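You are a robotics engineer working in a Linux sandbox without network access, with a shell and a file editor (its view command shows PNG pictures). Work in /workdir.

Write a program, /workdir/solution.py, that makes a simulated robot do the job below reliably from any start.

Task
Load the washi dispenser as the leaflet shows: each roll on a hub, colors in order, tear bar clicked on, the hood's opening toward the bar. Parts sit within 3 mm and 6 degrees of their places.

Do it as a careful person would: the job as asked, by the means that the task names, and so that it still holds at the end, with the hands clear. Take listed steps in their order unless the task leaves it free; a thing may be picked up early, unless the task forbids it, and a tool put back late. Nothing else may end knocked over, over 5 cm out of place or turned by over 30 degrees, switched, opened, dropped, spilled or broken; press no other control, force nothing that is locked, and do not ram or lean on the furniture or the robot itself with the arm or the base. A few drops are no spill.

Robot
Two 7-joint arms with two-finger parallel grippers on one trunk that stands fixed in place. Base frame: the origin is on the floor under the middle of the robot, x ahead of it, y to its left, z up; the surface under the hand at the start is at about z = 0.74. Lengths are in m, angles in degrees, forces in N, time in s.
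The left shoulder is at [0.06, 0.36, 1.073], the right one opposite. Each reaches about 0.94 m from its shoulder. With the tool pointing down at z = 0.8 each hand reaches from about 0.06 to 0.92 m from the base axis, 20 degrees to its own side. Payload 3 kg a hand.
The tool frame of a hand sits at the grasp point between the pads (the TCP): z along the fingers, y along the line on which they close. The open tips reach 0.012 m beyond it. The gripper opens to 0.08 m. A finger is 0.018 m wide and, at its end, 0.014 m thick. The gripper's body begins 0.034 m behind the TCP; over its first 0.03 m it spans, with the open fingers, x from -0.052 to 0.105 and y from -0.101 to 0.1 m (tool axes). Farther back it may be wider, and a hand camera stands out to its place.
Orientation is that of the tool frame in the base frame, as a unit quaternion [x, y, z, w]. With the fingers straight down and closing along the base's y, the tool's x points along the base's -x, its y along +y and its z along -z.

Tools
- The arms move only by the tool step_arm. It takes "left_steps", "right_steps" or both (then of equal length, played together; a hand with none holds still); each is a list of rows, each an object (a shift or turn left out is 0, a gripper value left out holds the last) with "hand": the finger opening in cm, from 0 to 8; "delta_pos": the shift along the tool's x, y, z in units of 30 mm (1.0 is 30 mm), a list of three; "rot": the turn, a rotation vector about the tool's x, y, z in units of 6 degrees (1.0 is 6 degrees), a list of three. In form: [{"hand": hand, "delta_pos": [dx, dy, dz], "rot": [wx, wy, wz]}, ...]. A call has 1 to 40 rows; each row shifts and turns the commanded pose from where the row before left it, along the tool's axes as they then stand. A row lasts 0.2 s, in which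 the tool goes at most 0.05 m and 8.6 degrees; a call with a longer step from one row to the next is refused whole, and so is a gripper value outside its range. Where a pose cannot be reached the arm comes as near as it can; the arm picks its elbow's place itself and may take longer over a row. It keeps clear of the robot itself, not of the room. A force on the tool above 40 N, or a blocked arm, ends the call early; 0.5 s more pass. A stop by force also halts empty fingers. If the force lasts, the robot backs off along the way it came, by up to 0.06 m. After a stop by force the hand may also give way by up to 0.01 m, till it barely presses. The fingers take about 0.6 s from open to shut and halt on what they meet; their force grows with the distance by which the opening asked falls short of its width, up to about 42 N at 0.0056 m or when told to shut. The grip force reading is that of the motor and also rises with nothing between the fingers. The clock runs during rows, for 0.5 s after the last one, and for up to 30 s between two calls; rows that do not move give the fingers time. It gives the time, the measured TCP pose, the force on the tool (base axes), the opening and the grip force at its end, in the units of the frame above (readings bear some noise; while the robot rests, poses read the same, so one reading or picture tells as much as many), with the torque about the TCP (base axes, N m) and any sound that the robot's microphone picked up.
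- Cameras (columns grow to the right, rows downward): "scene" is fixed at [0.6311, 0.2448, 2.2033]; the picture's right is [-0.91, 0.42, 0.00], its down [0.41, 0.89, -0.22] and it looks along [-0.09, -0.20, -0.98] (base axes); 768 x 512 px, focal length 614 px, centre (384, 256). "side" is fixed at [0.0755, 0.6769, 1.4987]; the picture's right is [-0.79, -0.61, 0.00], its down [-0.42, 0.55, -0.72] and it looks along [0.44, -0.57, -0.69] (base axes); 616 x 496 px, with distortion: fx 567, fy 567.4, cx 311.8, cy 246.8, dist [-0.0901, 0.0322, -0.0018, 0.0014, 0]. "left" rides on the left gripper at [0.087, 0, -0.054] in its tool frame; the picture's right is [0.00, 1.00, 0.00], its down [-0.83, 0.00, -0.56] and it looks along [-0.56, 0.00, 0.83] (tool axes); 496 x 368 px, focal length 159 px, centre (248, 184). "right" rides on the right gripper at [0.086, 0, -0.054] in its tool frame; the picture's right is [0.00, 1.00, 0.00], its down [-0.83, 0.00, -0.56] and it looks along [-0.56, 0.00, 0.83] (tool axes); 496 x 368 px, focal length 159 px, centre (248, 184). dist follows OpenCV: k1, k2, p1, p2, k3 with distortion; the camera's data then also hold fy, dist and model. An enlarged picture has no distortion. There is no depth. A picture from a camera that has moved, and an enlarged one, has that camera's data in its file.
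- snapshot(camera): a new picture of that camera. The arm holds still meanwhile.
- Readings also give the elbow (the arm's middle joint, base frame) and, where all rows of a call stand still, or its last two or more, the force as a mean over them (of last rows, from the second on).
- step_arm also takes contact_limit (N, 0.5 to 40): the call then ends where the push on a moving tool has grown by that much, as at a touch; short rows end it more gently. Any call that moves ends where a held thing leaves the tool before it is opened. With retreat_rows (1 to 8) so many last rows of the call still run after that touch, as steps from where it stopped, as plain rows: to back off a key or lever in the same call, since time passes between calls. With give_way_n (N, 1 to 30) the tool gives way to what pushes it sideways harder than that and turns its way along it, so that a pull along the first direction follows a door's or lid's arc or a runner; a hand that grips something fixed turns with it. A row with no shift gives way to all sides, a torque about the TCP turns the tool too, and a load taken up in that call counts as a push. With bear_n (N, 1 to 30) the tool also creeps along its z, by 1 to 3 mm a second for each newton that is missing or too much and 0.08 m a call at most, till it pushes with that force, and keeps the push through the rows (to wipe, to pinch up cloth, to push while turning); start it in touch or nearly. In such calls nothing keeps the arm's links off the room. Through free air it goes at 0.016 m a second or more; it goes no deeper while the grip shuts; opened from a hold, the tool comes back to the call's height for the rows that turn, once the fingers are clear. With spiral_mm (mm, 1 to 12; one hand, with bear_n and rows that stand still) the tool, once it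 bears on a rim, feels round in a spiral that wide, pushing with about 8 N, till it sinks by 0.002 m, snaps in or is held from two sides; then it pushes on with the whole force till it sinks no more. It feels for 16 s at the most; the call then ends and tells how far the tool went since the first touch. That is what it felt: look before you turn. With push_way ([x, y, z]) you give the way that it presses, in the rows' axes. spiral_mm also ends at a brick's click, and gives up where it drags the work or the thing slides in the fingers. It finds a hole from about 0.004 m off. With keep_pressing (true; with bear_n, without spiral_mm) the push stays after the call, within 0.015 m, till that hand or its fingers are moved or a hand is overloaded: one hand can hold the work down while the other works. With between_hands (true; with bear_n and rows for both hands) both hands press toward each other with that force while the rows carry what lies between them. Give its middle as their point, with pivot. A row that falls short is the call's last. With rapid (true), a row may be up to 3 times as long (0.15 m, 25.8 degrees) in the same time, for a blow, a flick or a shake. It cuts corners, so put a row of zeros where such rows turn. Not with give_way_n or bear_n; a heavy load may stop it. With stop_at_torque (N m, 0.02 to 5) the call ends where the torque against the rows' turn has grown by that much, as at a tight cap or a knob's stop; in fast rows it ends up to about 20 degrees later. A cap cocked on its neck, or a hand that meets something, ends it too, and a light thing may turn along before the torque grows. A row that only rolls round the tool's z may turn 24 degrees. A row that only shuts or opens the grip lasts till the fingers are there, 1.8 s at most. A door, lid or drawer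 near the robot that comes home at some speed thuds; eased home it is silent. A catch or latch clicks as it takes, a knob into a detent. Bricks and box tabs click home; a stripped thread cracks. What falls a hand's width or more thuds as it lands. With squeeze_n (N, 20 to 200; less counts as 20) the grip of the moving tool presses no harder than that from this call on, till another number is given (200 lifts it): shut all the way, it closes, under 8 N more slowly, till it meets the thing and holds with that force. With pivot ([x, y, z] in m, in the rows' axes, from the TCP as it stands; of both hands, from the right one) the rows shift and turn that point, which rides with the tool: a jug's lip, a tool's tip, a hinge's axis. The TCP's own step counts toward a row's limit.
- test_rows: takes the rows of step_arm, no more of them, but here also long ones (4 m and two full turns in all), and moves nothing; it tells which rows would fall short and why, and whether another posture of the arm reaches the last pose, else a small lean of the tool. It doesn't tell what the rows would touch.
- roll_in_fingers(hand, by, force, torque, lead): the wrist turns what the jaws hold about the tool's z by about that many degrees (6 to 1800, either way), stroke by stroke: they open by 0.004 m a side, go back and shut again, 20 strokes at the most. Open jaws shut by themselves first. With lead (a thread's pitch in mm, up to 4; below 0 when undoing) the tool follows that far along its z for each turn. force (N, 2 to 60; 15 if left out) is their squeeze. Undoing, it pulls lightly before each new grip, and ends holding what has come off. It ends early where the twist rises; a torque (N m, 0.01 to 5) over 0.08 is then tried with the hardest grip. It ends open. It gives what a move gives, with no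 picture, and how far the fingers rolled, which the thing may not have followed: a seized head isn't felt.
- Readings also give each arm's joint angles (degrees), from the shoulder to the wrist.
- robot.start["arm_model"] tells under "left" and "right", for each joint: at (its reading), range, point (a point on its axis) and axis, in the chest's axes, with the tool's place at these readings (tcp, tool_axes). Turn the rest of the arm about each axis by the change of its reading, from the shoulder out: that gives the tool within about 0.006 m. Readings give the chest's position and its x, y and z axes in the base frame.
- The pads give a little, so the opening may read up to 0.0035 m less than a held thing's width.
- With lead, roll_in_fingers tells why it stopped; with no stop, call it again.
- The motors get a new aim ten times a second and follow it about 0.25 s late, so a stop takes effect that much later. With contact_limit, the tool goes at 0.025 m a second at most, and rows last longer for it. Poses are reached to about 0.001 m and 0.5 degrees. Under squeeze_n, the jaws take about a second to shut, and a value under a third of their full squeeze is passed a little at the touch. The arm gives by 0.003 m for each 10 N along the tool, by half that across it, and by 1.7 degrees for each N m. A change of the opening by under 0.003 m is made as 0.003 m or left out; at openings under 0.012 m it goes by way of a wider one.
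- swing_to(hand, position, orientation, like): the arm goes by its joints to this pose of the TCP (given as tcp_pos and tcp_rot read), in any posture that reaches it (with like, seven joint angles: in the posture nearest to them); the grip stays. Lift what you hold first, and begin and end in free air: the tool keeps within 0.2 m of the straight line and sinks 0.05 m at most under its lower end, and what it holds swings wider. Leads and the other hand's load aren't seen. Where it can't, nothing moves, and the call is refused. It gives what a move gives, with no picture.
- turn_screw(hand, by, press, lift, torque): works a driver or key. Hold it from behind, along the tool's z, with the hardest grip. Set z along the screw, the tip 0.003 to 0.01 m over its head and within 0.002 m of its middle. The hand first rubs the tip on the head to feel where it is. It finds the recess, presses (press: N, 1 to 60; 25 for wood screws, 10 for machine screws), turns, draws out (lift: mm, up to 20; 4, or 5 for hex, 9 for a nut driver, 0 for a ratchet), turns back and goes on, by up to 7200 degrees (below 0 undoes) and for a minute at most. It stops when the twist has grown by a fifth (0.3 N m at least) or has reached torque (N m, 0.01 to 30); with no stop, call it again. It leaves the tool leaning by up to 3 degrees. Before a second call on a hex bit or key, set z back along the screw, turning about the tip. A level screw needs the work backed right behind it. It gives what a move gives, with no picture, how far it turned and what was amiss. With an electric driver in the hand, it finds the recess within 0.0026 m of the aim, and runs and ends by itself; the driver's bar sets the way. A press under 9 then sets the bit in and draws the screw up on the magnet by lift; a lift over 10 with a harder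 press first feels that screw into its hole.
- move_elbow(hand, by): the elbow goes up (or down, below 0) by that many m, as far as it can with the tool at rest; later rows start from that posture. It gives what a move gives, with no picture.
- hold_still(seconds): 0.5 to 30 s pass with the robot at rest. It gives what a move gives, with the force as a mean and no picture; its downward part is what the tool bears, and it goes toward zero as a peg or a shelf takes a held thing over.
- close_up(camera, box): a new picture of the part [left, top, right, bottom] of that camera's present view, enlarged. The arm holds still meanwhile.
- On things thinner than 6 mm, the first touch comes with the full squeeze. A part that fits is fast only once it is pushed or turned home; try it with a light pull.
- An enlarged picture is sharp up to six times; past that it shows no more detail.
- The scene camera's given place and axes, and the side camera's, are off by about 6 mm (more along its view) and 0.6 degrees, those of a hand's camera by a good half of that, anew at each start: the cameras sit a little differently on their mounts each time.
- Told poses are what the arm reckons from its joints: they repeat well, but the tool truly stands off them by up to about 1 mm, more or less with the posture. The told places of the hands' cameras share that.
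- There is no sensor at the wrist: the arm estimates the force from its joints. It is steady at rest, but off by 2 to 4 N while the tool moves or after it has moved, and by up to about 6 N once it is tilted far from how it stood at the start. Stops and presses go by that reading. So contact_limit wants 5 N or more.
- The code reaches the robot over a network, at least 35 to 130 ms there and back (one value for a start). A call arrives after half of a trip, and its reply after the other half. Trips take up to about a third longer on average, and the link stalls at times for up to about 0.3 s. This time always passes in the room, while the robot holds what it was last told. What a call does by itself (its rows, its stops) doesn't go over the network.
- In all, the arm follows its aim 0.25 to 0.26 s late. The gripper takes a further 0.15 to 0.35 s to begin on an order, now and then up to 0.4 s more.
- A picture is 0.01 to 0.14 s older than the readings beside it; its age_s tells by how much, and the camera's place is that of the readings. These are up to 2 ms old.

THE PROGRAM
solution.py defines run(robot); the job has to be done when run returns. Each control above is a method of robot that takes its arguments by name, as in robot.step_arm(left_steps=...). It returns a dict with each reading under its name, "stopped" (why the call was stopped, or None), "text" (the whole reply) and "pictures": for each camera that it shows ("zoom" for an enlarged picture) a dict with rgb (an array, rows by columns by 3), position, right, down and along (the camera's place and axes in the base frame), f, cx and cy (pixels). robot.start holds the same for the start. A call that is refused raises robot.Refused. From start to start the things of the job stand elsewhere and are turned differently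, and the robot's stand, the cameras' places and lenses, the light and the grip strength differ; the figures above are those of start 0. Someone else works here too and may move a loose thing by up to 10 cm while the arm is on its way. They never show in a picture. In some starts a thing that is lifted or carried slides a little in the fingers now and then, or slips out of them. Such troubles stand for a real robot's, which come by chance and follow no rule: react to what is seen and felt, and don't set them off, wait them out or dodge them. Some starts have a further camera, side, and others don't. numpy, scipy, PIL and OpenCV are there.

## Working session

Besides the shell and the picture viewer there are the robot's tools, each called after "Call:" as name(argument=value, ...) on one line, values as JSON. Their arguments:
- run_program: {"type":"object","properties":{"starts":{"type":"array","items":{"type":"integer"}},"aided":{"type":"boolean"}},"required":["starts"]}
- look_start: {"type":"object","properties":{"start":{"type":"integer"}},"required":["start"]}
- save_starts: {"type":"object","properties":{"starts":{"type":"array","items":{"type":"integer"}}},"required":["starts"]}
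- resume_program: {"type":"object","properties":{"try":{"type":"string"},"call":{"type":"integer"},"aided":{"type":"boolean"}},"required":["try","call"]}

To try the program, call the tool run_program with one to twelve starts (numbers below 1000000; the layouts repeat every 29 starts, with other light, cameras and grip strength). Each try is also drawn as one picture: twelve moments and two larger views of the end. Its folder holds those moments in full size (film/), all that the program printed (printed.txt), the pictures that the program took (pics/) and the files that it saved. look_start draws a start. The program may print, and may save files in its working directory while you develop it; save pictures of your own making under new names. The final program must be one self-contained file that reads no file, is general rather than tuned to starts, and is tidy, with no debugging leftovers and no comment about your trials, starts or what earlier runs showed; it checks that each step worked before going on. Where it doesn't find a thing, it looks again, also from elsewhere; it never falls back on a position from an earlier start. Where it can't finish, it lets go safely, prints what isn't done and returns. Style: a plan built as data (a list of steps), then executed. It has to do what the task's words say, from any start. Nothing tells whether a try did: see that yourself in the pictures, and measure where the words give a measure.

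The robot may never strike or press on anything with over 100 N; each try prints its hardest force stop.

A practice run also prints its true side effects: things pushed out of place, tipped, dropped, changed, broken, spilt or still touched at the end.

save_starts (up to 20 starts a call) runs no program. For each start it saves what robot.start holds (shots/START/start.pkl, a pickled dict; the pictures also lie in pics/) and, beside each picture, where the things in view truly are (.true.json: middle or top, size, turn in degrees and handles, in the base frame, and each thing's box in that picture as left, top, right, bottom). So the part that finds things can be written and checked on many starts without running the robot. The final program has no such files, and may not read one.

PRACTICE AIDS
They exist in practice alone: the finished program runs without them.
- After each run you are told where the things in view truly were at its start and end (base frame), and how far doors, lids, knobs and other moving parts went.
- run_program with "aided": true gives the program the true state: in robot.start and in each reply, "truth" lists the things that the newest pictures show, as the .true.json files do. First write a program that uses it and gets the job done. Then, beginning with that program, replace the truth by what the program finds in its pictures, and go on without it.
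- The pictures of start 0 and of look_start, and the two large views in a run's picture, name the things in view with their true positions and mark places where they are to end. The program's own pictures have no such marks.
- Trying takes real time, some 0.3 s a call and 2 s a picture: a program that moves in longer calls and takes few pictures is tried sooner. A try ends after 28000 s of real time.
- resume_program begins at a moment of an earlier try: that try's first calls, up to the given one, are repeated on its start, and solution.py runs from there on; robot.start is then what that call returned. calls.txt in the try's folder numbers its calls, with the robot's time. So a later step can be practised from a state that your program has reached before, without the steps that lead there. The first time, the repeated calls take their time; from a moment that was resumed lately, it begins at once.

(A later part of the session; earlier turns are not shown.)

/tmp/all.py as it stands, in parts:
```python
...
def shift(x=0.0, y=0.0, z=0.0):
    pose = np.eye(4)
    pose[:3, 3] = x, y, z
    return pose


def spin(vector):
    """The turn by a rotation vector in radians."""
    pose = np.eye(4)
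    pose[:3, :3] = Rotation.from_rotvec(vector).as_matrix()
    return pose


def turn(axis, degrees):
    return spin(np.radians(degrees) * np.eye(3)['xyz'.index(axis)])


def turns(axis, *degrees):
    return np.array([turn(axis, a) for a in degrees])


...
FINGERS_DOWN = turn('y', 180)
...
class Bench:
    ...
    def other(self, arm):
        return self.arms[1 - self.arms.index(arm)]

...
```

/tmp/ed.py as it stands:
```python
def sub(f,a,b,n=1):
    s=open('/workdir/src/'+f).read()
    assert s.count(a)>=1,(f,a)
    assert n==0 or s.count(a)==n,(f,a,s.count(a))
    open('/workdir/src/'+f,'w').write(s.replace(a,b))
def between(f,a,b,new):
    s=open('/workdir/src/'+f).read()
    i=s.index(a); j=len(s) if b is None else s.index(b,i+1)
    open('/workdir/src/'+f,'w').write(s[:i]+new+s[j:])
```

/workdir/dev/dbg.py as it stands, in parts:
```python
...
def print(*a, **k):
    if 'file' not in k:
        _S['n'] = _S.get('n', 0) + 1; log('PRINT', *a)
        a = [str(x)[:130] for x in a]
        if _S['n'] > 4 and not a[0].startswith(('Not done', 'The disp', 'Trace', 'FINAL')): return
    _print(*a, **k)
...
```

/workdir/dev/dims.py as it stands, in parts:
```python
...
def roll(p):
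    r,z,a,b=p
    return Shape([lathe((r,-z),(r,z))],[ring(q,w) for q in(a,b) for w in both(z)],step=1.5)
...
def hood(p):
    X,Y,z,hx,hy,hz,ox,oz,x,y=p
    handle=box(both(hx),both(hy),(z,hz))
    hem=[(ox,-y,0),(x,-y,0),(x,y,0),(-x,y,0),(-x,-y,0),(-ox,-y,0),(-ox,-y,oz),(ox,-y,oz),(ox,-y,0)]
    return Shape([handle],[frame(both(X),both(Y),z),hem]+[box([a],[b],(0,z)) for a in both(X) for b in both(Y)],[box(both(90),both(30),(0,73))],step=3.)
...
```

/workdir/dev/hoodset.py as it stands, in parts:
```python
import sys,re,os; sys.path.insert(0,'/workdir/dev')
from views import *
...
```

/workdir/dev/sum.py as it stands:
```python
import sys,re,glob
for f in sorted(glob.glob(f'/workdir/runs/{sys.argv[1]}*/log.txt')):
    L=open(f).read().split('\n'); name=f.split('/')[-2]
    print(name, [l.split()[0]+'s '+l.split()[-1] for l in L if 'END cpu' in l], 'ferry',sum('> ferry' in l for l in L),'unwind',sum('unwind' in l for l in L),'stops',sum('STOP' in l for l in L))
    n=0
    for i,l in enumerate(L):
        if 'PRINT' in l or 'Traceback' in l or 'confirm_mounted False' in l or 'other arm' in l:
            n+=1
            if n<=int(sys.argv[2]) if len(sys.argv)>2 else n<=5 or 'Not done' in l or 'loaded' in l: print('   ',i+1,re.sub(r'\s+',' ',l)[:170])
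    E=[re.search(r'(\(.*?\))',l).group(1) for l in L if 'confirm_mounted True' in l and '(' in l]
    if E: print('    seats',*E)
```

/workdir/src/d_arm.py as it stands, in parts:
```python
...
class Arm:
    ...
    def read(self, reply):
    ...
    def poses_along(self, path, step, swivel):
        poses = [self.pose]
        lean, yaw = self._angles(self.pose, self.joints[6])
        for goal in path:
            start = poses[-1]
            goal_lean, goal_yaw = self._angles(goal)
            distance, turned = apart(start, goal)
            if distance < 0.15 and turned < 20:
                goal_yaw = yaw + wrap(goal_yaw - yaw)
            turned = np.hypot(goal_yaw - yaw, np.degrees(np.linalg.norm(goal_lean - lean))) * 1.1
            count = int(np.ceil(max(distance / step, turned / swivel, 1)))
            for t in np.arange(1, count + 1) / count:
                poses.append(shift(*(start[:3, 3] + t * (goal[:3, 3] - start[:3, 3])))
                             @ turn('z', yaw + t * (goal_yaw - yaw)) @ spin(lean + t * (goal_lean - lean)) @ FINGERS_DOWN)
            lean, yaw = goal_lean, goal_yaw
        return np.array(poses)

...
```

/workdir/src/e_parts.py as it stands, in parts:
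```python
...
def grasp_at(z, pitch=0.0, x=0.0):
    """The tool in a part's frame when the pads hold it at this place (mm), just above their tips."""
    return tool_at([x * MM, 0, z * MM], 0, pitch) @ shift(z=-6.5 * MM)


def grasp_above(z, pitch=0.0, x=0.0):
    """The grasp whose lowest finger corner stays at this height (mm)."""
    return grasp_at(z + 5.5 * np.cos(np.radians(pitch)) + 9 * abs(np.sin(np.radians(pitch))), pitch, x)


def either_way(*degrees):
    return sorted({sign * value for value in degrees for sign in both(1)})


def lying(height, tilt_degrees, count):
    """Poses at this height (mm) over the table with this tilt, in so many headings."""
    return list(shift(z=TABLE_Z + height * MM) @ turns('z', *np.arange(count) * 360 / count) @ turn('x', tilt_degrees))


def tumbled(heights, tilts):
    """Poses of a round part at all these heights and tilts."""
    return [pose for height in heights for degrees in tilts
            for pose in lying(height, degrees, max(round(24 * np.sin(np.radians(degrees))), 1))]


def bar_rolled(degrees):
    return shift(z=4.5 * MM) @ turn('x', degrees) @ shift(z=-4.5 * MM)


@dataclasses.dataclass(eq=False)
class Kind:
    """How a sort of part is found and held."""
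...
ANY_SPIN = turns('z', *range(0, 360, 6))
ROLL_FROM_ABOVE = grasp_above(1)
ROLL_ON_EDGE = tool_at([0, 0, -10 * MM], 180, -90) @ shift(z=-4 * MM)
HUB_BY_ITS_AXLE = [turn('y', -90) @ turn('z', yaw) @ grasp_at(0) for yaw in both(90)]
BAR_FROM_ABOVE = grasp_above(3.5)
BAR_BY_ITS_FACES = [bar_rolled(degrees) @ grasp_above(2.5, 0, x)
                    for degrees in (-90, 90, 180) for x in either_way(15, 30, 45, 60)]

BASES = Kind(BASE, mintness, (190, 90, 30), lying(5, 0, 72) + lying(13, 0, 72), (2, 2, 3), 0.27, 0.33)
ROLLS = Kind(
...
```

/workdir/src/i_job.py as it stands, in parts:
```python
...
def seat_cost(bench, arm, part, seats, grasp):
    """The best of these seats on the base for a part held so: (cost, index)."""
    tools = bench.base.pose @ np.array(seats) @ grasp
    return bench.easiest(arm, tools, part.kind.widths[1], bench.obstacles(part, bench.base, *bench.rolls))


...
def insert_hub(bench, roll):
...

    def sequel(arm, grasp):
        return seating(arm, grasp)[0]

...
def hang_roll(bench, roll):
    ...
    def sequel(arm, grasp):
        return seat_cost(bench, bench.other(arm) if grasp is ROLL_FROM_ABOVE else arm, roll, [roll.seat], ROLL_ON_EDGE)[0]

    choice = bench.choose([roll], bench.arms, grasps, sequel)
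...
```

```bash
cd /workdir; python - <<'E'
import sys; sys.path.insert(0,'/workdir/dev')
from ed import *
sub('d_arm.py',"""                poses.append(shift(*(start[:3, 3] + t * (goal[:3, 3] - start[:3, 3])))
                             @ turn('z', yaw + t * (goal_yaw - yaw)) @ spin(lean + t * (goal_lean - lean)) @ FINGERS_DOWN)
""","""                turning = turn('z', yaw + t * (goal_yaw - yaw)) @ spin(lean + t * (goal_lean - lean))
                poses.append(shift(*(start[:3, 3] + t * (goal[:3, 3] - start[:3, 3]))) @ turning @ FINGERS_DOWN)
""")
between('e_parts.py','BASES = Kind(','@dataclasses.dataclass(eq=False)\nclass Part','''HUB_TILTS = 0, 31, 55, 79, 105, 130, 163

BASES = Kind(
    BASE, mintness, patch=(190, 90, 30), guesses=lying(5, 0, 72) + lying(13, 0, 72),
    doubt=(2, 2, 3), least_share=0.27, sure_share=0.33)
ROLLS = Kind(
    ROLL, vividness, patch=(50, 50, 22), guesses=lying(17, 0, 1) + lying(17, 17, 8) + lying(32, 90, 16),
    doubt=(10, 10, 1), least_share=0.45, sure_share=0.7, spins=ANY_SPIN,
    grasps=[grasp_above(-5, pitch) for pitch in either_way(0, 15, 30, 45, 60, 75)],
    opening=0.056, widths=(0.041, 0.048), squeeze=30,
    rests=[(turn('y', a), abs(a) / 8) for a in either_way(0, 30)],
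    after_a_fall=tumbled((18, 32, 47, 62), (0, 20, 38, 56, 73, 90)))
HUBS = Kind(
    HUB, oddness, patch=(30, 30, 25), guesses=tumbled((15, 23.5, 30), HUB_TILTS),
    doubt=(25, 25, 1), least_share=0.43, sure_share=0.56, spins=ANY_SPIN,
    grasps=[grasp_at(9.25, pitch) for pitch in either_way(0, 15, 30, 45, 56)]
    + [grasp_at(5, pitch) for pitch in either_way(70, 85, 100, 115)]
    + [grasp_at(-3, pitch) for pitch in either_way(90, 105, 120, 140, 160)] + HUB_BY_ITS_AXLE,
    opening=0.044, widths=(0.025, 0.037), squeeze=25,
    rests=[(turn('y', a), abs(a) / 15) for a in either_way(31, 79, 110)],
    after_a_fall=tumbled((42, 56, 70), HUB_TILTS))
BARS = Kind(
    BAR, whiteness, patch=(164, 12, 20),
    guesses=lying(12, 0, 90)[:45] + [pose @ bar_rolled(90) for pose in lying(14, 0, 90)],
    doubt=(8, 7, 3), least_share=0.28, sure_share=0.36, spins=turns('z', 0, 180),
    grasps=[grasp_above(3, pitch, x) for pitch in either_way(0, 15, 30) for x in either_way(0, 30, 55)],
    opening=0.023, widths=(0.008, 0.0145), squeeze=42,
    rests=[(bar_rolled(a), abs(a) / 15) for a in either_way(0, 90)])
HOODS = Kind(
    HOOD, mintness, patch=(42, 16, 75), guesses=lying(7, 0, 72)[:36],
    doubt=(9, 9, 4), least_share=0.22, sure_share=0.3, spins=turns('z', 0),
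    grasps=[turn('z', yaw) @ grasp_above(59.5, pitch) for yaw in (0, 180) for pitch in either_way(0, 15, 30)],
    opening=0.025, widths=(0.008, 0.0145), squeeze=42, rests=[(np.eye(4), 0)])


''')
sub('e_parts.py',"bar_rolled(degrees) @ grasp_above(2.5, 0, x)\n                    for degrees in (-90, 90, 180) for x in either_way(15, 30, 45, 60)]\n\nHUB_TILTS","bar_rolled(degrees) @ grasp_above(2.5, 0, x)\n                    for degrees in (-90, 90, 180) for x in either_way(15, 30, 45, 60)]\nHUB_TILTS")
sub('i_job.py',"""        return seat_cost(bench, bench.other(arm) if grasp is ROLL_FROM_ABOVE else arm, roll, [roll.seat], ROLL_ON_EDGE)[0]
""","""        last = bench.other(arm) if grasp is ROLL_FROM_ABOVE else arm
        return seat_cost(bench, last, roll, [roll.seat], ROLL_ON_EDGE)[0]
""")
sub('i_job.py',"""    def sequel(arm, grasp):
        return abs(abs(grasp[0, 3])""","""    def sequel(_, grasp):
        return abs(abs(grasp[0, 3])""")
s=open('dev/sum.py').read()
s+='''    T='\\n'.join(L); h=re.findall(r'printed_hues (\\S+)',T); print('    hues',*h,re.findall(r'roll \\d .* h(-?\\d+)',T)[:5],'hood',*re.findall(r'examine .*hood HOOD.* Y\\S+ (\\(\\S+\\))',T)[-1:],*re.findall(r'confirm_mounted True .*hood.* (dY\\S+)',T))
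'''
s=s.replace("    if E: print('    seats',*E)","    if E and max(abs(float(x)) for e in E for x in e[1:-1].split(','))>2: print('    seats',*E)").replace("if 'PRINT' in l or","if ('PRINT' in l and 'is loaded' not in l) or")
open('dev/sum.py','w').write(s)
E
dev/build.sh; cp -r src dev/src_026
```

```text
2036 solution.py
```

Call:
run_program(starts=[96,70,71,72,74,75,76,77,78,80,82,83], aided=true)

```text
start 96: the program ran to its end; ended at 863 s after 659 calls; force stops 0; side effects: none; picture: runs/026_start96/film.png
truly, at the start (base frame, m): dispenser base middle [0.399, 0.013, 0.773], turned -90.0 degrees; tape hub middle [0.243, -0.273, 0.763], turned -115.0 degrees; wide washi roll middle [0.544, 0.039, 0.755], turned -84.0 degrees; tape hub middle [0.356, -0.32, 0.763], turned 157.0 degrees; wide washi roll middle [0.515, -0.082, 0.757], turned -142.0 degrees; tape hub middle [0.527, -0.27, 0.763], turned -156.0 degrees; wide washi roll middle [0.4, 0.306, 0.757], turned -52.0 degrees; tape hub middle [0.251, 0.004, 0.763], turned 80.0 degrees; wide washi roll middle [0.281, 0.086, 0.757], turned -138.0 degrees; tape hub middle [0.312, -0.257, 0.763], turned 146.0 degrees; wide washi roll middle [0.253, 0.346, 0.757], turned 75.0 degrees; dispenser hood middle [0.437, 0.188, 0.785], turned -7.0 degrees; tear bar middle [0.468, -0.232, 0.763], turned -90.0 degrees; dispenser leaflet middle [0.698, 0.019, 0.873], turned -91.0 degrees; dispenser board middle [0.387, 0.013, 0.749], turned -90.0 degrees
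truly, at the end (base frame, m): dispenser base middle [0.4, 0.013, 0.773], turned -90.0 degrees; tape hub middle [0.408, -0.052, 0.789], turned 0.0 degrees; wide washi roll middle [0.407, 0.077, 0.788], turned 0.0 degrees; tape hub middle [0.409, 0.012, 0.789], turned 0.0 degrees; wide washi roll middle [0.408, 0.045, 0.788], turned -180.0 degrees; tape hub middle [0.408, 0.045, 0.789], turned -180.0 degrees; wide washi roll middle [0.409, 0.012, 0.788], turned -180.0 degrees; tape hub middle [0.408, 0.077, 0.789], turned 0.0 degrees; wide washi roll middle [0.409, -0.02, 0.788], turned -180.0 degrees; tape hub middle [0.409, -0.019, 0.789], turned -180.0 degrees; wide washi roll middle [0.408, -0.053, 0.788], turned 0.0 degrees; dispenser hood middle [0.407, 0.012, 0.797], turned -90.0 degrees; tear bar middle [0.363, 0.013, 0.781], turned -90.0 degrees; caddy middle [0.435, -0.73, 0.757], turned -90.0 degrees
The dispenser is loaded.

start 70: the program ran to its end; ended at 912 s after 650 calls; force stops 0; side effects: none; picture: runs/026_start70/film.png
truly, at the start (base frame, m): dispenser base middle [0.587, -0.053, 0.773], turned -175.0 degrees; tape hub middle [0.836, -0.142, 0.755], turned -94.0 degrees; wide washi roll middle [0.756, -0.069, 0.757], turned -159.0 degrees; tape hub middle [0.528, -0.388, 0.763], turned -137.0 degrees; wide washi roll middle [0.551, -0.144, 0.757], turned -88.0 degrees; tape hub middle [0.687, -0.337, 0.763], turned -32.0 degrees; wide washi roll middle [0.666, 0.209, 0.757], turned 123.0 degrees; tape hub middle [0.473, -0.238, 0.755], turned 48.0 degrees; wide washi roll middle [0.495, 0.221, 0.754], turned -52.0 degrees; tape hub middle [0.659, -0.402, 0.763], turned 17.0 degrees; wide washi roll middle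 [0.516, 0.126, 0.757], turned 122.0 degrees; dispenser hood middle [0.756, 0.087, 0.785], turned 79.0 degrees; tear bar middle [0.73, -0.355, 0.763], turned -90.0 degrees; dispenser board middle [0.652, -0.109, 0.749], turned -90.0 degrees
truly, at the end (base frame, m): dispenser base middle [0.587, -0.053, 0.773], turned -175.0 degrees; tape hub middle [0.522, -0.067, 0.789], turned 95.0 degrees; wide washi roll middle [0.651, -0.056, 0.788], turned 95.0 degrees; tape hub middle [0.587, -0.062, 0.789], turned 95.0 degrees; wide washi roll middle [0.619, -0.058, 0.788], turned 95.0 degrees; tape hub middle [0.652, -0.055, 0.789], turned -85.0 degrees; wide washi roll middle [0.587, -0.062, 0.788], turned 95.0 degrees; tape hub middle [0.555, -0.064, 0.789], turned -85.0 degrees; wide washi roll middle [0.554, -0.064, 0.788], turned 95.0 degrees; tape hub middle [0.619, -0.058, 0.789], turned 95.0 degrees; wide washi roll middle [0.523, -0.067, 0.788], turned 95.0 degrees; dispenser hood middle [0.587, -0.062, 0.797], turned -175.0 degrees; tear bar middle [0.583, -0.016, 0.781], turned 5.0 degrees; burnisher middle [0.535, -0.79, 0.752], turned -86.0 degrees; caddy middle [0.685, -0.83, 0.757], turned -90.0 degrees
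The dispenser is loaded.

start 71: the program ran to its end; ended at 868 s after 657 calls; force stops 0; side effects: none; picture: runs/026_start71/film.png
truly, at the start (base frame, m): dispenser base middle [0.56, 0.038, 0.773], turned -76.0 degrees; tape hub middle [0.765, -0.208, 0.754], turned 14.0 degrees; wide washi roll middle [0.442, 0.208, 0.755], turned 57.0 degrees; tape hub middle [0.457, -0.301, 0.763], turned 26.0 degrees; wide washi roll middle [0.742, 0.161, 0.757], turned -92.0 degrees; tape hub middle [0.633, -0.208, 0.763], turned 49.0 degrees; wide washi roll middle [0.607, 0.263, 0.757], turned 114.0 degrees; tape hub middle [0.728, -0.029, 0.763], turned -120.0 degrees; wide washi roll middle [0.442, 0.339, 0.755], turned 112.0 degrees; tape hub middle [0.513, -0.222, 0.763], turned -117.0 degrees; wide washi roll middle [0.588, 0.426, 0.757], turned -167.0 degrees; dispenser hood middle [0.708, 0.323, 0.785], turned -77.0 degrees; tear bar middle [0.636, -0.281, 0.755], turned -170.0 degrees; dispenser board middle [0.6, 0.05, 0.749], turned -90.0 degrees; burnisher middle [0.485, -0.64, 0.752], turned -86.0 degrees; dispenser leaflet middle [0.907, 0.115, 0.873], turned -97.0 degrees
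truly, at the end (base frame, m): dispenser base middle [0.56, 0.038, 0.773], turned -76.0 degrees; tape hub middle [0.576, 0.008, 0.789], turned 14.0 degrees; wide washi roll middle [0.553, 0.103, 0.788], turned -166.0 degrees; tape hub middle [0.569, 0.04, 0.789], turned -166.0 degrees; wide washi roll middle [0.56, 0.071, 0.788], turned -166.0 degrees; tape hub middle [0.584, -0.024, 0.789], turned 14.0 degrees; wide washi roll middle [0.569, 0.039, 0.788], turned -166.0 degrees; tape hub middle [0.553, 0.103, 0.789], turned -166.0 degrees; wide washi roll middle [0.576, 0.008, 0.788], turned -166.0 degrees; tape hub middle [0.56, 0.071, 0.789], turned -166.0 degrees; wide washi roll middle [0.584, -0.024, 0.788], turned -166.0 degrees; dispenser hood middle [0.568, 0.039, 0.797], turned -76.0 degrees; tear bar middle [0.524, 0.029, 0.781], turned -76.0 degrees; burnisher middle [0.485, -0.64, 0.752], turned -86.0 degrees; caddy middle [0.635, -0.68, 0.757], turned -90.0 degrees
put a hub into roll 2: the fingers missed the hub
The dispenser is loaded.

start 72: the program ran to its end; ended at 974 s after 716 calls; force stops 0; side effects: none; picture: runs/026_start72/film.png
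truly, at the start (base frame, m): dispenser base middle [0.512, 0.05, 0.773], turned -90.0 degrees; tape hub middle [0.393, 0.056, 0.763], turned -28.0 degrees; wide washi roll middle [0.367, 0.438, 0.755], turned -105.0 degrees; tape hub middle [0.529, -0.266, 0.763], turned 63.0 degrees; wide washi roll middle [0.37, 0.21, 0.757], turned 57.0 degrees; tape hub middle [0.358, -0.271, 0.763], turned -124.0 degrees; wide washi roll middle [0.506, 0.315, 0.757], turned -69.0 degrees; tape hub middle [0.626, -0.045, 0.763], turned 31.0 degrees; wide washi roll middle [0.666, 0.348, 0.753], turned 118.0 degrees; tape hub middle [0.373, -0.365, 0.755], turned -51.0 degrees; wide washi roll middle [0.492, 0.407, 0.757], turned -160.0 degrees; dispenser hood middle [0.561, 0.221, 0.785], turned 171.0 degrees; tear bar middle [0.595, -0.179, 0.763], turned -99.0 degrees; dispenser leaflet middle [0.793, -0.007, 0.873], turned -87.0 degrees; dispenser board middle [0.5, 0.05, 0.749], turned -90.0 degrees
truly, at the end (base frame, m): dispenser base middle [0.512, 0.05, 0.773], turned -90.0 degrees; tape hub middle [0.521, 0.082, 0.789], turned 0.0 degrees; wide washi roll middle [0.521, 0.114, 0.788], turned 0.0 degrees; tape hub middle [0.521, 0.05, 0.789], turned 180.0 degrees; wide washi roll middle [0.521, 0.081, 0.788], turned 180.0 degrees; tape hub middle [0.519, 0.018, 0.789], turned 180.0 degrees; wide washi roll middle [0.521, 0.049, 0.788], turned 180.0 degrees; tape hub middle [0.521, 0.114, 0.789], turned 0.0 degrees; wide washi roll middle [0.519, 0.017, 0.788], turned 180.0 degrees; tape hub middle [0.52, -0.015, 0.789], turned 0.0 degrees; wide washi roll middle [0.519, -0.015, 0.788], turned 0.0 degrees; dispenser hood middle [0.52, 0.05, 0.797], turned -90.0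 degrees; tear bar middle [0.475, 0.05, 0.781], turned -90.0 degrees; caddy middle [0.535, -0.68, 0.757], turned -90.0 degrees; burnisher middle [0.385, -0.64, 0.752], turned -86.0 degrees
put a hub into roll 2: the right arm did not get where it was sent (stopped in row 8 (right hand): the held thing left the tool; t
The dispenser is loaded.

start 74: the program ran to its end; ended at 809 s after 614 calls; force stops 0; side effects: none; picture: runs/026_start74/film.png
truly, at the start (base frame, m): dispenser base middle [0.617, 0.037, 0.773], turned 9.0 degrees; tape hub middle [0.697, -0.067, 0.763], turned 148.0 degrees; wide washi roll middle [0.488, 0.412, 0.753], turned -146.0 degrees; tape hub middle [0.662, -0.262, 0.763], turned -139.0 degrees; wide washi roll middle [0.617, 0.406, 0.757], turned -128.0 degrees; tape hub middle [0.57, -0.274, 0.763], turned 64.0 degrees; wide washi roll middle [0.659, 0.312, 0.757], turned -145.0 degrees; tape hub middle [0.807, -0.03, 0.763], turned -106.0 degrees; wide washi roll middle [0.543, 0.157, 0.757], turned -52.0 degrees; tape hub middle [0.67, -0.172, 0.763], turned -7.0 degrees; wide washi roll middle [0.49, 0.243, 0.753], turned -150.0 degrees; dispenser hood middle [0.745, 0.336, 0.785], turned -89.0 degrees; tear bar middle [0.761, -0.198, 0.763], turned -126.0 degrees; dispenser board middle [0.658, 0.09, 0.749], turned -89.0 degrees; burnisher middle [0.535, -0.59, 0.752], turned -86.0 degrees; caddy middle [0.685, -0.63, 0.757], turned -90.0 degrees
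truly, at the end (base frame, m): dispenser base middle [0.617, 0.038, 0.773], turned 9.0 degrees; tape hub middle [0.553, 0.034, 0.789], turned -81.0 degrees; wide washi roll middle [0.553, 0.034, 0.788], turned 100.0 degrees; tape hub middle [0.584, 0.041, 0.789], turned 99.0 degrees; wide washi roll middle [0.585, 0.041, 0.788], turned 100.0 degrees; tape hub middle [0.616, 0.046, 0.789], turned -81.0 degrees; wide washi roll middle [0.616, 0.046, 0.788], turned 99.0 degrees; tape hub middle [0.68, 0.056, 0.789], turned -81.0 degrees; wide washi roll middle [0.648, 0.051, 0.788], turned 100.0 degrees; tape hub middle [0.648, 0.051, 0.789], turned 100.0 degrees; wide washi roll middle [0.681, 0.056, 0.788], turned 99.0 degrees; dispenser hood middle [0.617, 0.045, 0.797], turned 9.0 degrees; tear bar middle [0.623, 0.001, 0.781], turned -170.0 degrees; burnisher middle [0.535, -0.59, 0.752], turned -86.0 degrees; caddy middle [0.685, -0.63, 0.757], turned -90.0 degrees
The dispenser is loaded.

start 75: the program ran to its end; ended at 897 s after 655 calls; force stops 0; side effects: none; picture: runs/026_start75/film.png
truly, at the start (base frame, m): dispenser base middle [0.645, -0.02, 0.773], turned 77.0 degrees; tape hub middle [0.471, -0.141, 0.763], turned 174.0 degrees; wide washi roll middle [0.452, 0.386, 0.754], turned 97.0 degrees; tape hub middle [0.522, -0.27, 0.763], turned 86.0 degrees; wide washi roll middle [0.477, -0.016, 0.757], turned -6.0 degrees; tape hub middle [0.549, -0.365, 0.763], turned -103.0 degrees; wide washi roll middle [0.579, 0.167, 0.757], turned 73.0 degrees; tape hub middle [0.769, -0.17, 0.754], turned 16.0 degrees; wide washi roll middle [0.535, 0.251, 0.757], turned -96.0 degrees; tape hub middle [0.469, -0.335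, 0.763], turned -16.0 degrees; wide washi roll middle [0.635, 0.298, 0.757], turned -12.0 degrees; dispenser hood middle [0.742, 0.253, 0.785], turned -80.0 degrees; tear bar middle [0.663, -0.266, 0.755], turned 29.0 degrees; dispenser board middle [0.6, 0.0, 0.749], turned -90.0 degrees; burnisher middle [0.485, -0.69, 0.752], turned -86.0 degrees
truly, at the end (base frame, m): dispenser base middle [0.645, -0.019, 0.773], turned 77.0 degrees; tape hub middle [0.644, 0.014, 0.789], turned 167.0 degrees; wide washi roll middle [0.622, -0.08, 0.788], turned -13.0 degrees; tape hub middle [0.637, -0.017, 0.789], turned 167.0 degrees; wide washi roll middle [0.63, -0.049, 0.788], turned -13.0 degrees; tape hub middle [0.622, -0.08, 0.789], turned 167.0 degrees; wide washi roll middle [0.637, -0.017, 0.788], turned 167.0 degrees; tape hub middle [0.652, 0.046, 0.789], turned -13.0 degrees; wide washi roll middle [0.644, 0.015, 0.788], turned -13.0 degrees; tape hub middle [0.63, -0.049, 0.789], turned 167.0 degrees; wide washi roll middle [0.652, 0.047, 0.788], turned 167.0 degrees; dispenser hood middle [0.637, -0.018, 0.797], turned 77.0 degrees; tear bar middle [0.681, -0.028, 0.781], turned -103.0 degrees; burnisher middle [0.485, -0.69, 0.752], turned -86.0 degrees; caddy middle [0.635, -0.73, 0.757], turned -90.0 degrees
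click the tear bar on: the tear bar is not where it was
The dispenser is loaded.

start 76: the program ran to its end; ended at 874 s after 674 calls; force stops 0; side effects: none; picture: runs/026_start76/film.png
truly, at the start (base frame, m): dispenser base middle [0.628, 0.078, 0.773], turned -47.0 degrees; tape hub middle [0.618, -0.063, 0.763], turned -111.0 degrees; wide washi roll middle [0.815, 0.257, 0.753], turned 172.0 degrees; tape hub middle [0.586, -0.161, 0.763], turned -10.0 degrees; wide washi roll middle [0.615, 0.396, 0.757], turned -92.0 degrees; tape hub middle [0.514, -0.226, 0.763], turned -149.0 degrees; wide washi roll middle [0.701, 0.277, 0.757], turned 80.0 degrees; tape hub middle [0.731, -0.076, 0.763], turned 163.0 degrees; wide washi roll middle [0.563, 0.479, 0.757], turned -10.0 degrees; tape hub middle [0.617, -0.272, 0.763], turned 105.0 degrees; wide washi roll middle [0.485, 0.091, 0.753], turned 97.0 degrees; dispenser hood middle [0.772, 0.422, 0.784], turned 18.0 degrees; tear bar middle [0.786, -0.168, 0.755], turned -3.0 degrees; dispenser board middle [0.65, 0.1, 0.749], turned -90.0 degrees
truly, at the end (base frame, m): dispenser base middle [0.629, 0.078, 0.773], turned -45.0 degrees; tape hub middle [0.681, 0.038, 0.789], turned 45.0 degrees; wide washi roll middle [0.589, 0.129, 0.788], turned 45.0 degrees; tape hub middle [0.612, 0.106, 0.789], turned -135.0 degrees; wide washi roll middle [0.612, 0.106, 0.788], turned 45.0 degrees; tape hub middle [0.635, 0.083, 0.789], turned 45.0 degrees; wide washi roll middle [0.635, 0.083, 0.788], turned -135.0 degrees; tape hub middle [0.589, 0.129, 0.789], turned -135.0 degrees; wide washi roll middle [0.658, 0.06, 0.788], turned 44.0 degrees; tape hub middle [0.657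, 0.06, 0.789], turned -136.0 degrees; wide washi roll middle [0.681, 0.038, 0.788], turned -135.0 degrees; dispenser hood middle [0.634, 0.084, 0.797], turned -46.0 degrees; tear bar middle [0.603, 0.052, 0.781], turned 135.0 degrees; burnisher middle [0.535, -0.59, 0.752], turned -86.0 degrees; caddy middle [0.685, -0.63, 0.757], turned -90.0 degrees
The dispenser is loaded.

start 77: the program ran to its end; ended at 868 s after 665 calls; force stops 0; side effects: none; picture: runs/026_start77/film.png
truly, at the start (base frame, m): dispenser base middle [0.669, -0.159, 0.773], turned 21.0 degrees; tape hub middle [0.83, -0.323, 0.763], turned -178.0 degrees; wide washi roll middle [0.859, 0.031, 0.754], turned 126.0 degrees; tape hub middle [0.704, -0.404, 0.763], turned -28.0 degrees; wide washi roll middle [0.642, 0.128, 0.757], turned -50.0 degrees; tape hub middle [0.66, -0.462, 0.763], turned -163.0 degrees; wide washi roll middle [0.534, 0.182, 0.753], turned 36.0 degrees; tape hub middle [0.56, -0.015, 0.763], turned 173.0 degrees; wide washi roll middle [0.597, 0.269, 0.757], turned 141.0 degrees; tape hub middle [0.573, -0.438, 0.763], turned -137.0 degrees; wide washi roll middle [0.758, 0.044, 0.757], turned -42.0 degrees; dispenser hood middle [0.845, 0.208, 0.783], turned -21.0 degrees; tear bar middle [0.786, -0.445, 0.758], turned -58.0 degrees; dispenser board middle [0.7, -0.1, 0.749], turned -90.0 degrees
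truly, at the end (base frame, m): dispenser base middle [0.669, -0.16, 0.773], turned 22.0 degrees; tape hub middle [0.665, -0.153, 0.789], turned 112.0 degrees; wide washi roll middle [0.607, -0.177, 0.788], turned -68.0 degrees; tape hub middle [0.727, -0.129, 0.789], turned 112.0 degrees; wide washi roll middle [0.637, -0.165, 0.788], turned 112.0 degrees; tape hub middle [0.606, -0.177, 0.789], turned 112.0 degrees; wide washi roll middle [0.665, -0.153, 0.788], turned 112.0 degrees; tape hub middle [0.637, -0.165, 0.789], turned 112.0 degrees; wide washi roll middle [0.697, -0.141, 0.788], turned 112.0 degrees; tape hub middle [0.696, -0.141, 0.789], turned -68.0 degrees; wide washi roll middle [0.727, -0.129, 0.788], turned 112.0 degrees; dispenser hood middle [0.666, -0.153, 0.797], turned 22.0 degrees; tear bar middle [0.683, -0.194, 0.781], turned 22.0 degrees; burnisher middle [0.585, -0.79, 0.752], turned -86.0 degrees; caddy middle [0.735, -0.83, 0.757], turned -90.0 degrees
The dispenser is loaded.

start 78: the program ran to its end; ended at 824 s after 623 calls; force stops 0; side effects: none; picture: runs/026_start78/film.png
truly, at the start (base frame, m): dispenser base middle [0.662, -0.05, 0.773], turned -90.0 degrees; tape hub middle [0.539, -0.011, 0.763], turned -134.0 degrees; wide washi roll middle [0.628, 0.286, 0.757], turned 79.0 degrees; tape hub middle [0.664, -0.403, 0.763], turned -120.0 degrees; wide washi roll middle [0.564, 0.176, 0.757], turned 91.0 degrees; tape hub middle [0.587, -0.344, 0.763], turned -178.0 degrees; wide washi roll middle [0.767, -0.019, 0.757], turned 112.0 degrees; tape hub middle [0.548, -0.092, 0.763], turned 173.0 degrees; wide washi roll middle [0.489, 0.323, 0.754], turned -101.0 degrees; tape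 hub middle [0.75, -0.311, 0.763], turned 164.0 degrees; wide washi roll middle [0.489, 0.091, 0.754], turned 3.0 degrees; dispenser hood middle [0.723, 0.206, 0.785], turned 102.0 degrees; tear bar middle [0.506, -0.29, 0.755], turned 89.0 degrees; dispenser board middle [0.65, -0.05, 0.749], turned -90.0 degrees
truly, at the end (base frame, m): dispenser base middle [0.663, -0.05, 0.773], turned -90.0 degrees; tape hub middle [0.671, -0.018, 0.789], turned 180.0 degrees; wide washi roll middle [0.671, 0.014, 0.788], turned 0.0 degrees; tape hub middle [0.671, 0.015, 0.789], turned 0.0 degrees; wide washi roll middle [0.671, -0.018, 0.788], turned 0.0 degrees; tape hub middle [0.671, -0.114, 0.789], turned 180.0 degrees; wide washi roll middle [0.671, -0.05, 0.788], turned 0.0 degrees; tape hub middle [0.671, -0.05, 0.789], turned 0.0 degrees; wide washi roll middle [0.671, -0.083, 0.788], turned 180.0 degrees; tape hub middle [0.671, -0.083, 0.789], turned 180.0 degrees; wide washi roll middle [0.671, -0.115, 0.788], turned -1.0 degrees; dispenser hood middle [0.671, -0.049, 0.797], turned -90.0 degrees; tear bar middle [0.626, -0.05, 0.781], turned 90.0 degrees; burnisher middle [0.535, -0.74, 0.752], turned -86.0 degrees; caddy middle [0.685, -0.78, 0.757], turned -90.0 degrees
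The dispenser is loaded.

start 80: the program ran to its end; ended at 782 s after 602 calls; force stops 0; side effects: none; picture: runs/026_start80/film.png
truly, at the start (base frame, m): dispenser base middle [0.709, 0.01, 0.773], turned 27.0 degrees; tape hub middle [0.568, -0.017, 0.763], turned -10.0 degrees; wide washi roll middle [0.657, 0.327, 0.757], turned 94.0 degrees; tape hub middle [0.639, -0.363, 0.755], turned 177.0 degrees; wide washi roll middle [0.604, 0.179, 0.757], turned -134.0 degrees; tape hub middle [0.581, -0.316, 0.763], turned 162.0 degrees; wide washi roll middle [0.562, 0.085, 0.757], turned 178.0 degrees; tape hub middle [0.524, -0.222, 0.755], turned -73.0 degrees; wide washi roll middle [0.762, 0.212, 0.757], turned 110.0 degrees; tape hub middle [0.699, -0.324, 0.763], turned -135.0 degrees; wide washi roll middle [0.543, 0.418, 0.755], turned 71.0 degrees; dispenser hood middle [0.794, 0.37, 0.785], turned -47.0 degrees; tear bar middle [0.724, -0.233, 0.762], turned 15.0 degrees; dispenser board middle [0.7, 0.05, 0.749], turned -90.0 degrees
truly, at the end (base frame, m): dispenser base middle [0.709, 0.011, 0.773], turned 27.0 degrees; tape hub middle [0.648, -0.011, 0.789], turned -63.0 degrees; wide washi roll middle [0.648, -0.01, 0.788], turned -63.0 degrees; tape hub middle [0.734, 0.033, 0.789], turned 117.0 degrees; wide washi roll middle [0.677, 0.004, 0.788], turned 117.0 degrees; tape hub middle [0.705, 0.018, 0.789], turned -63.0 degrees; wide washi roll middle [0.706, 0.018, 0.788], turned -63.0 degrees; tape hub middle [0.763, 0.047, 0.789], turned -63.0 degrees; wide washi roll middle [0.735, 0.033, 0.788], turned -63.0 degrees; tape hub middle [0.676, 0.004, 0.789], turned 117.0 degrees; wide washi roll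 middle [0.763, 0.047, 0.788], turned 117.0 degrees; dispenser hood middle [0.706, 0.018, 0.797], turned 27.0 degrees; tear bar middle [0.726, -0.022, 0.781], turned 26.0 degrees; burnisher middle [0.585, -0.64, 0.752], turned -86.0 degrees; caddy middle [0.735, -0.68, 0.757], turned -90.0 degrees
The dispenser is loaded.

start 82: the program ran to its end; ended at 983 s after 712 calls; force stops 0; side effects: none; picture: runs/026_start82/film.png
truly, at the start (base frame, m): dispenser base middle [0.595, 0.036, 0.773], turned 173.0 degrees; tape hub middle [0.827, -0.1, 0.755], turned 85.0 degrees; wide washi roll middle [0.781, 0.054, 0.757], turned 138.0 degrees; tape hub middle [0.713, -0.14, 0.763], turned -44.0 degrees; wide washi roll middle [0.511, 0.229, 0.757], turned -126.0 degrees; tape hub middle [0.558, -0.182, 0.763], turned -93.0 degrees; wide washi roll middle [0.548, 0.47, 0.757], turned -121.0 degrees; tape hub middle [0.832, -0.011, 0.755], turned 50.0 degrees; wide washi roll middle [0.487, 0.392, 0.754], turned -68.0 degrees; tape hub middle [0.611, -0.273, 0.763], turned -27.0 degrees; wide washi roll middle [0.71, 0.147, 0.757], turned 152.0 degrees; dispenser hood middle [0.728, 0.37, 0.785], turned -71.0 degrees; tear bar middle [0.748, -0.241, 0.755], turned 44.0 degrees; dispenser board middle [0.65, 0.1, 0.749], turned -90.0 degrees; dispenser leaflet middle [0.951, 0.093, 0.873], turned -91.0 degrees; burnisher middle [0.535, -0.59, 0.752], turned -86.0 degrees
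truly, at the end (base frame, m): dispenser base middle [0.595, 0.035, 0.773], turned 172.0 degrees; tape hub middle [0.562, 0.032, 0.789], turned -98.0 degrees; wide washi roll middle [0.659, 0.019, 0.788], turned -97.0 degrees; tape hub middle [0.659, 0.019, 0.789], turned 83.0 degrees; wide washi roll middle [0.626, 0.023, 0.788], turned 82.0 degrees; tape hub middle [0.594, 0.028, 0.789], turned 82.0 degrees; wide washi roll middle [0.594, 0.028, 0.788], turned -98.0 degrees; tape hub middle [0.53, 0.037, 0.789], turned -98.0 degrees; wide washi roll middle [0.562, 0.032, 0.788], turned -98.0 degrees; tape hub middle [0.626, 0.024, 0.789], turned -98.0 degrees; wide washi roll middle [0.53, 0.037, 0.788], turned 81.0 degrees; dispenser hood middle [0.595, 0.028, 0.797], turned 172.0 degrees; tear bar middle [0.6, 0.072, 0.781], turned 172.0 degrees; burnisher middle [0.535, -0.59, 0.752], turned -86.0 degrees; caddy middle [0.685, -0.63, 0.757], turned -90.0 degrees
The dispenser is loaded.

start 83: the program ran to its end; ended at 938 s after 705 calls; force stops 0; side effects: none; picture: runs/026_start83/film.png
truly, at the start (base frame, m): dispenser base middle [0.681, -0.16, 0.773], turned -90.0 degrees; tape hub middle [0.811, -0.213, 0.763], turned -172.0 degrees; wide washi roll middle [0.573, 0.081, 0.757], turned 110.0 degrees; tape hub middle [0.715, -0.47, 0.763], turned -94.0 degrees; wide washi roll middle [0.853, -0.1, 0.757], turned -114.0 degrees; tape hub middle [0.612, -0.442, 0.763], turned 78.0 degrees; wide washi roll middle [0.544, -0.106, 0.753], turned -82.0 degrees; tape hub middle [0.749, -0.311, 0.763], turned -3.0 degrees; wide washi roll middle [0.575, 0.218, 0.757], turned -43.0 degrees; tape hub middle [0.727, -0.413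, 0.763], turned 78.0 degrees; wide washi roll middle [0.554, -0.224, 0.754], turned -66.0 degrees; dispenser hood middle [0.782, 0.064, 0.785], turned 153.0 degrees; tear bar middle [0.824, -0.417, 0.762], turned -111.0 degrees; dispenser board middle [0.712, -0.153, 0.749], turned -88.0 degrees
truly, at the end (base frame, m): dispenser base middle [0.682, -0.16, 0.773], turned -90.0 degrees; tape hub middle [0.69, -0.192, 0.789], turned 0.0 degrees; wide washi roll middle [0.69, -0.096, 0.788], turned -180.0 degrees; tape hub middle [0.69, -0.095, 0.789], turned -180.0 degrees; wide washi roll middle [0.69, -0.128, 0.788], turned 0.0 degrees; tape hub middle [0.689, -0.225, 0.789], turned 0.0 degrees; wide washi roll middle [0.69, -0.161, 0.788], turned 0.0 degrees; tape hub middle [0.69, -0.16, 0.789], turned -180.0 degrees; wide washi roll middle [0.69, -0.193, 0.788], turned -180.0 degrees; tape hub middle [0.689, -0.128, 0.789], turned -180.0 degrees; wide washi roll middle [0.69, -0.225, 0.788], turned 0.0 degrees; dispenser hood middle [0.689, -0.159, 0.797], turned -89.0 degrees; tear bar middle [0.645, -0.16, 0.781], turned -90.0 degrees; burnisher middle [0.585, -0.79, 0.752], turned -86.0 degrees; caddy middle [0.735, -0.83, 0.757], turned -90.0 degrees
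put a hub into roll 4: the right arm did not get where it was sent (stopped in row 3 (right hand): the held thing left the tool; t
put the hood on: the hood is not where it was
put the hood on: the base is not where it was
The dispenser is loaded.
```

```bash
cd /workdir; python dev/sum.py 026 | cut -c1-200; grep -n -v -E "unwind|test_rows|^        " runs/026_start83/log.txt | awk -F: '$1>325' | sed -E 's/ J\(.*//; s/ +/ /g' | cut -c1-170 | tail -42
```

```text
026_start70 ['912s 118'] ferry 5 unwind 7 stops 1
    hues (5,30,56,119,-89) (5,30,57,122,-95) ['4', '27', '47', '119', '-75'] hood (0.01,0.40,-0.55,-0.05) dY0
026_start71 ['868s 126'] ferry 5 unwind 8 stops 1
    114  265 c198 v55 PRINT put a hub into roll 2: the fingers missed the hub
    hues (4,28,54,114,-74) (5,27,53,112,-71) ['2', '26', '47', '125', '-80'] hood (0.67,0.06,-0.05,-0.23) dY0
026_start72 ['974s 172'] ferry 6 unwind 17 stops 5
    122  302 c220 v69 PRINT put a hub into roll 2: the right arm did not get where it was sent (stopped in row 8 (right hand): the held thing left the tool; the commanded pose is
    hues (5,29,55,119,-91) (5,29,55,118,-93) ['2', '23', '49', '119', '-85'] hood (0.73,0.04,-0.02,-0.11) dY0
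026_start74 ['809s 107'] ferry 4 unwind 8 stops 3
    hues (8,32,55,114,-80) (8,32,55,114,-82) ['4', '28', '50', '117', '-85'] hood (0.58,0.04,-0.04,-0.16) dY0
026_start75 ['897s 118'] ferry 2 unwind 23 stops 2
    293  689 c518 v106 PRINT click the tear bar on: the tear bar is not where it was
    hues (8,31,55,113,-82) (7,31,55,115,-86) ['5', '30', '48', '113', '-59'] hood (0.93,0.03,0.00,-0.14) dY0
026_start76 ['874s 122'] ferry 5 unwind 33 stops 4
    hues (7,29,54,113,-71) (9,30,53,110,-65) ['4', '24', '47', '118', '-70'] hood (0.00,0.08,-0.57,-0.01) dY-1
026_start77 ['868s 132'] ferry 4 unwind 7 stops 1
    hues (6,29,56,119,-91) (6,29,56,118,-91) ['3', '26', '48', '119', '-74'] hood (0.18,0.04,-0.06,-0.03) dY0
026_start78 ['824s 110'] ferry 4 unwind 9 stops 3
    hues (8,31,55,114,-82) (8,31,55,114,-89) ['4', '27', '51', '116', '-67'] hood (0.06,0.88,-0.33,-0.03) dY0
026_start80 ['782s 106'] ferry 3 unwind 6 stops 4
    hues (7,30,55,117,-85) (7,30,55,117,-84) ['3', '26', '48', '118', '-88'] hood (0.65,0.11,-0.04,-0.23) dY0
026_start82 ['983s 140'] ferry 6 unwind 15 stops 2
    hues (6,29,55,115,-84) (6,29,55,116,-88) ['4', '26', '45', '117', '-71'] hood (0.62,0.05,-0.04,-0.23) dY0
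026_start83 ['938s 129'] ferry 3 unwind 21 stops 3
    203  456 c363 v79 PRINT put a hub into roll 4: the right arm did not get where it was sent (stopped in row 3 (right hand): the held thing left the tool; the commanded pose is
    348  790 c608 v126 PRINT put the hood on: the hood is not where it was
    376  846 c644 v135 PRINT put the hood on: the base is not where it was
    hues (7,32,55,114,-91) (6,31,56,118,-95) ['4', '29', '47', '114', '-65'] hood (1.26,0.06,-0.10,-0.48) dY1
026_start96 ['863s 137'] ferry 4 unwind 10 stops 3
    hues (5,29,57,118,-89) (6,30,57,120,-90) ['4', '29', '45', '114', '-71'] hood (0.07,0.15,-0.23,-0.01) dY0
371: 835 c636 v134 feel short 0.9
372: 839 c641 v134 vantage (0,0,0)
373: 846 c643 v134 travel r (0.691,-0.164,0.915) yaw90 lean30
374: 846 c644 v135 ! track the base is not where it was BASE:0.00
375: 846 c644 v135 ! put_hood_on the base is not where it was BASE:0.00
376: 846 c644 v135 PRINT put the hood on: the base is not where it was
377: 846 c644 v135 > withdraw
378: 847 c645 v135 > empty_hands
379: 847 c645 v135 > set_down right
380: 852 c647 v135 travel r (0.653,0.061,0.880) yaw90 lean30
381: 852 c648 v136 measure_load HOOD:0.41 w11.6 held(34.0,-0.1,67.5) ax(-29,-0,-50) hood HOOD (0.653,0.066,0.840) t0 y-89.5 err(0.2,-1.2,0.4) T1 Y-89.0
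382: 855 c650 v136 feel short 1.1
383: 857 c653 v137 inspect HOOD:0.58 hood HOOD (0.654,0.067,0.785) t0 y-90.2 err(0.4,0.7,0.0) T0 Y-90.0
384: 862 c655 v137 travel r (0.713,-0.354,1.030) yaw-0 lean8
385: 866 c657 v137 travel l (0.713,0.046,1.028) yaw0 lean8
386: 866 c662 v142 survey 
395: 866 c662 v142 > put_hood_on hood
396: 874 c664 v142 travel r (0.550,-0.600,1.050) yaw-0 lean0
397: 877 c666 v142 travel l (0.634,0.067,0.894) yaw-0 lean0
398: 883 c669 v143 travel l (0.674,0.065,0.895) yaw180 lean0
399: 883 c670 v144 examine HOOD:0.49 hood HOOD (0.654,0.066,0.786) t1 y-90.1 err(-0.2,0.0,0.9) T0 Y-90.0 (1.26,0.06,-0.10,-0.48)
400: 883 c670 v144 choose hood right cost 1.1 (0.655,0.066,0.821) yaw90 lean1
401: 890 c672 v144 travel l (0.548,0.600,1.048) yaw0 lean0
403: 898 c675 v144 travel r (0.654,0.067,0.877) yaw90 lean1
404: 898 c676 v145 inspect HOOD:0.42 hood HOOD (0.654,0.066,0.786) t1 y-90.1 err(-0.1,-0.1,0.9) T0 Y-90.0
405: 898 c676 v145 choose hood right cost 1.2 (0.655,0.066,0.821) yaw90 lean1
406: 902 c678 v145 feel short 0.5
407: 904 c680 v145 vantage (-100,0,0)
408: 907 c682 v145 travel r (0.591,-0.159,0.913) yaw90 lean0
409: 907 c683 v146 track BASE:0.40 base BASE (0.682,-0.161,0.773) t0 y-89.9 err(-0.3,-1.2,0.4) T0 Y-90.0
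410: 910 c685 v146 travel r (0.690,-0.161,0.912) yaw90 lean0
411: 910 c686 v147 measure_load HOOD:0.41 w11.5 held(3.4,0.0,79.2) ax(-1,-0,-57) hood HOOD (0.689,-0.164,0.869) t1 y-89.9 err(0.3,-2.8,-1.2) T0 Y-90.0
412: 913 c690 v148 measure_load HOOD:0.42 w11.5 held(2.4,-0.0,79.1) ax(-1,-1,-57) hood HOOD (0.690,-0.160,0.857) t0 y-89.9 err(0.1,-1.4,-0.7) T1 Y-90.0
413: 918 c694 v148 feel short 0.2
414: 920 c695 v148 feel short 1.3
415: 926 c699 v148 travel r (0.710,-0.161,0.908) yaw180 lean0
416: 932 c702 v149 travel r (0.668,-0.161,0.908) yaw0 lean0
417: 932 c703 v150 track BASE:0.28 base BASE (0.682,-0.161,0.773) t0 y-89.8 err(-0.0,-0.8,0.4) T0 Y-90.0
418: 932 c703 v150 confirm_mounted True BASE:0.28 HOOD:0.47 dispenser hood (-1.0,-1.2,0.0) T0 dY1
419: 938 c705 v150 travel r (0.549,-0.600,1.050) yaw-0 lean0
420: 938 c705 v150 PRINT The dispenser is loaded.
421: 938 c705 v150 END cpu 129
```

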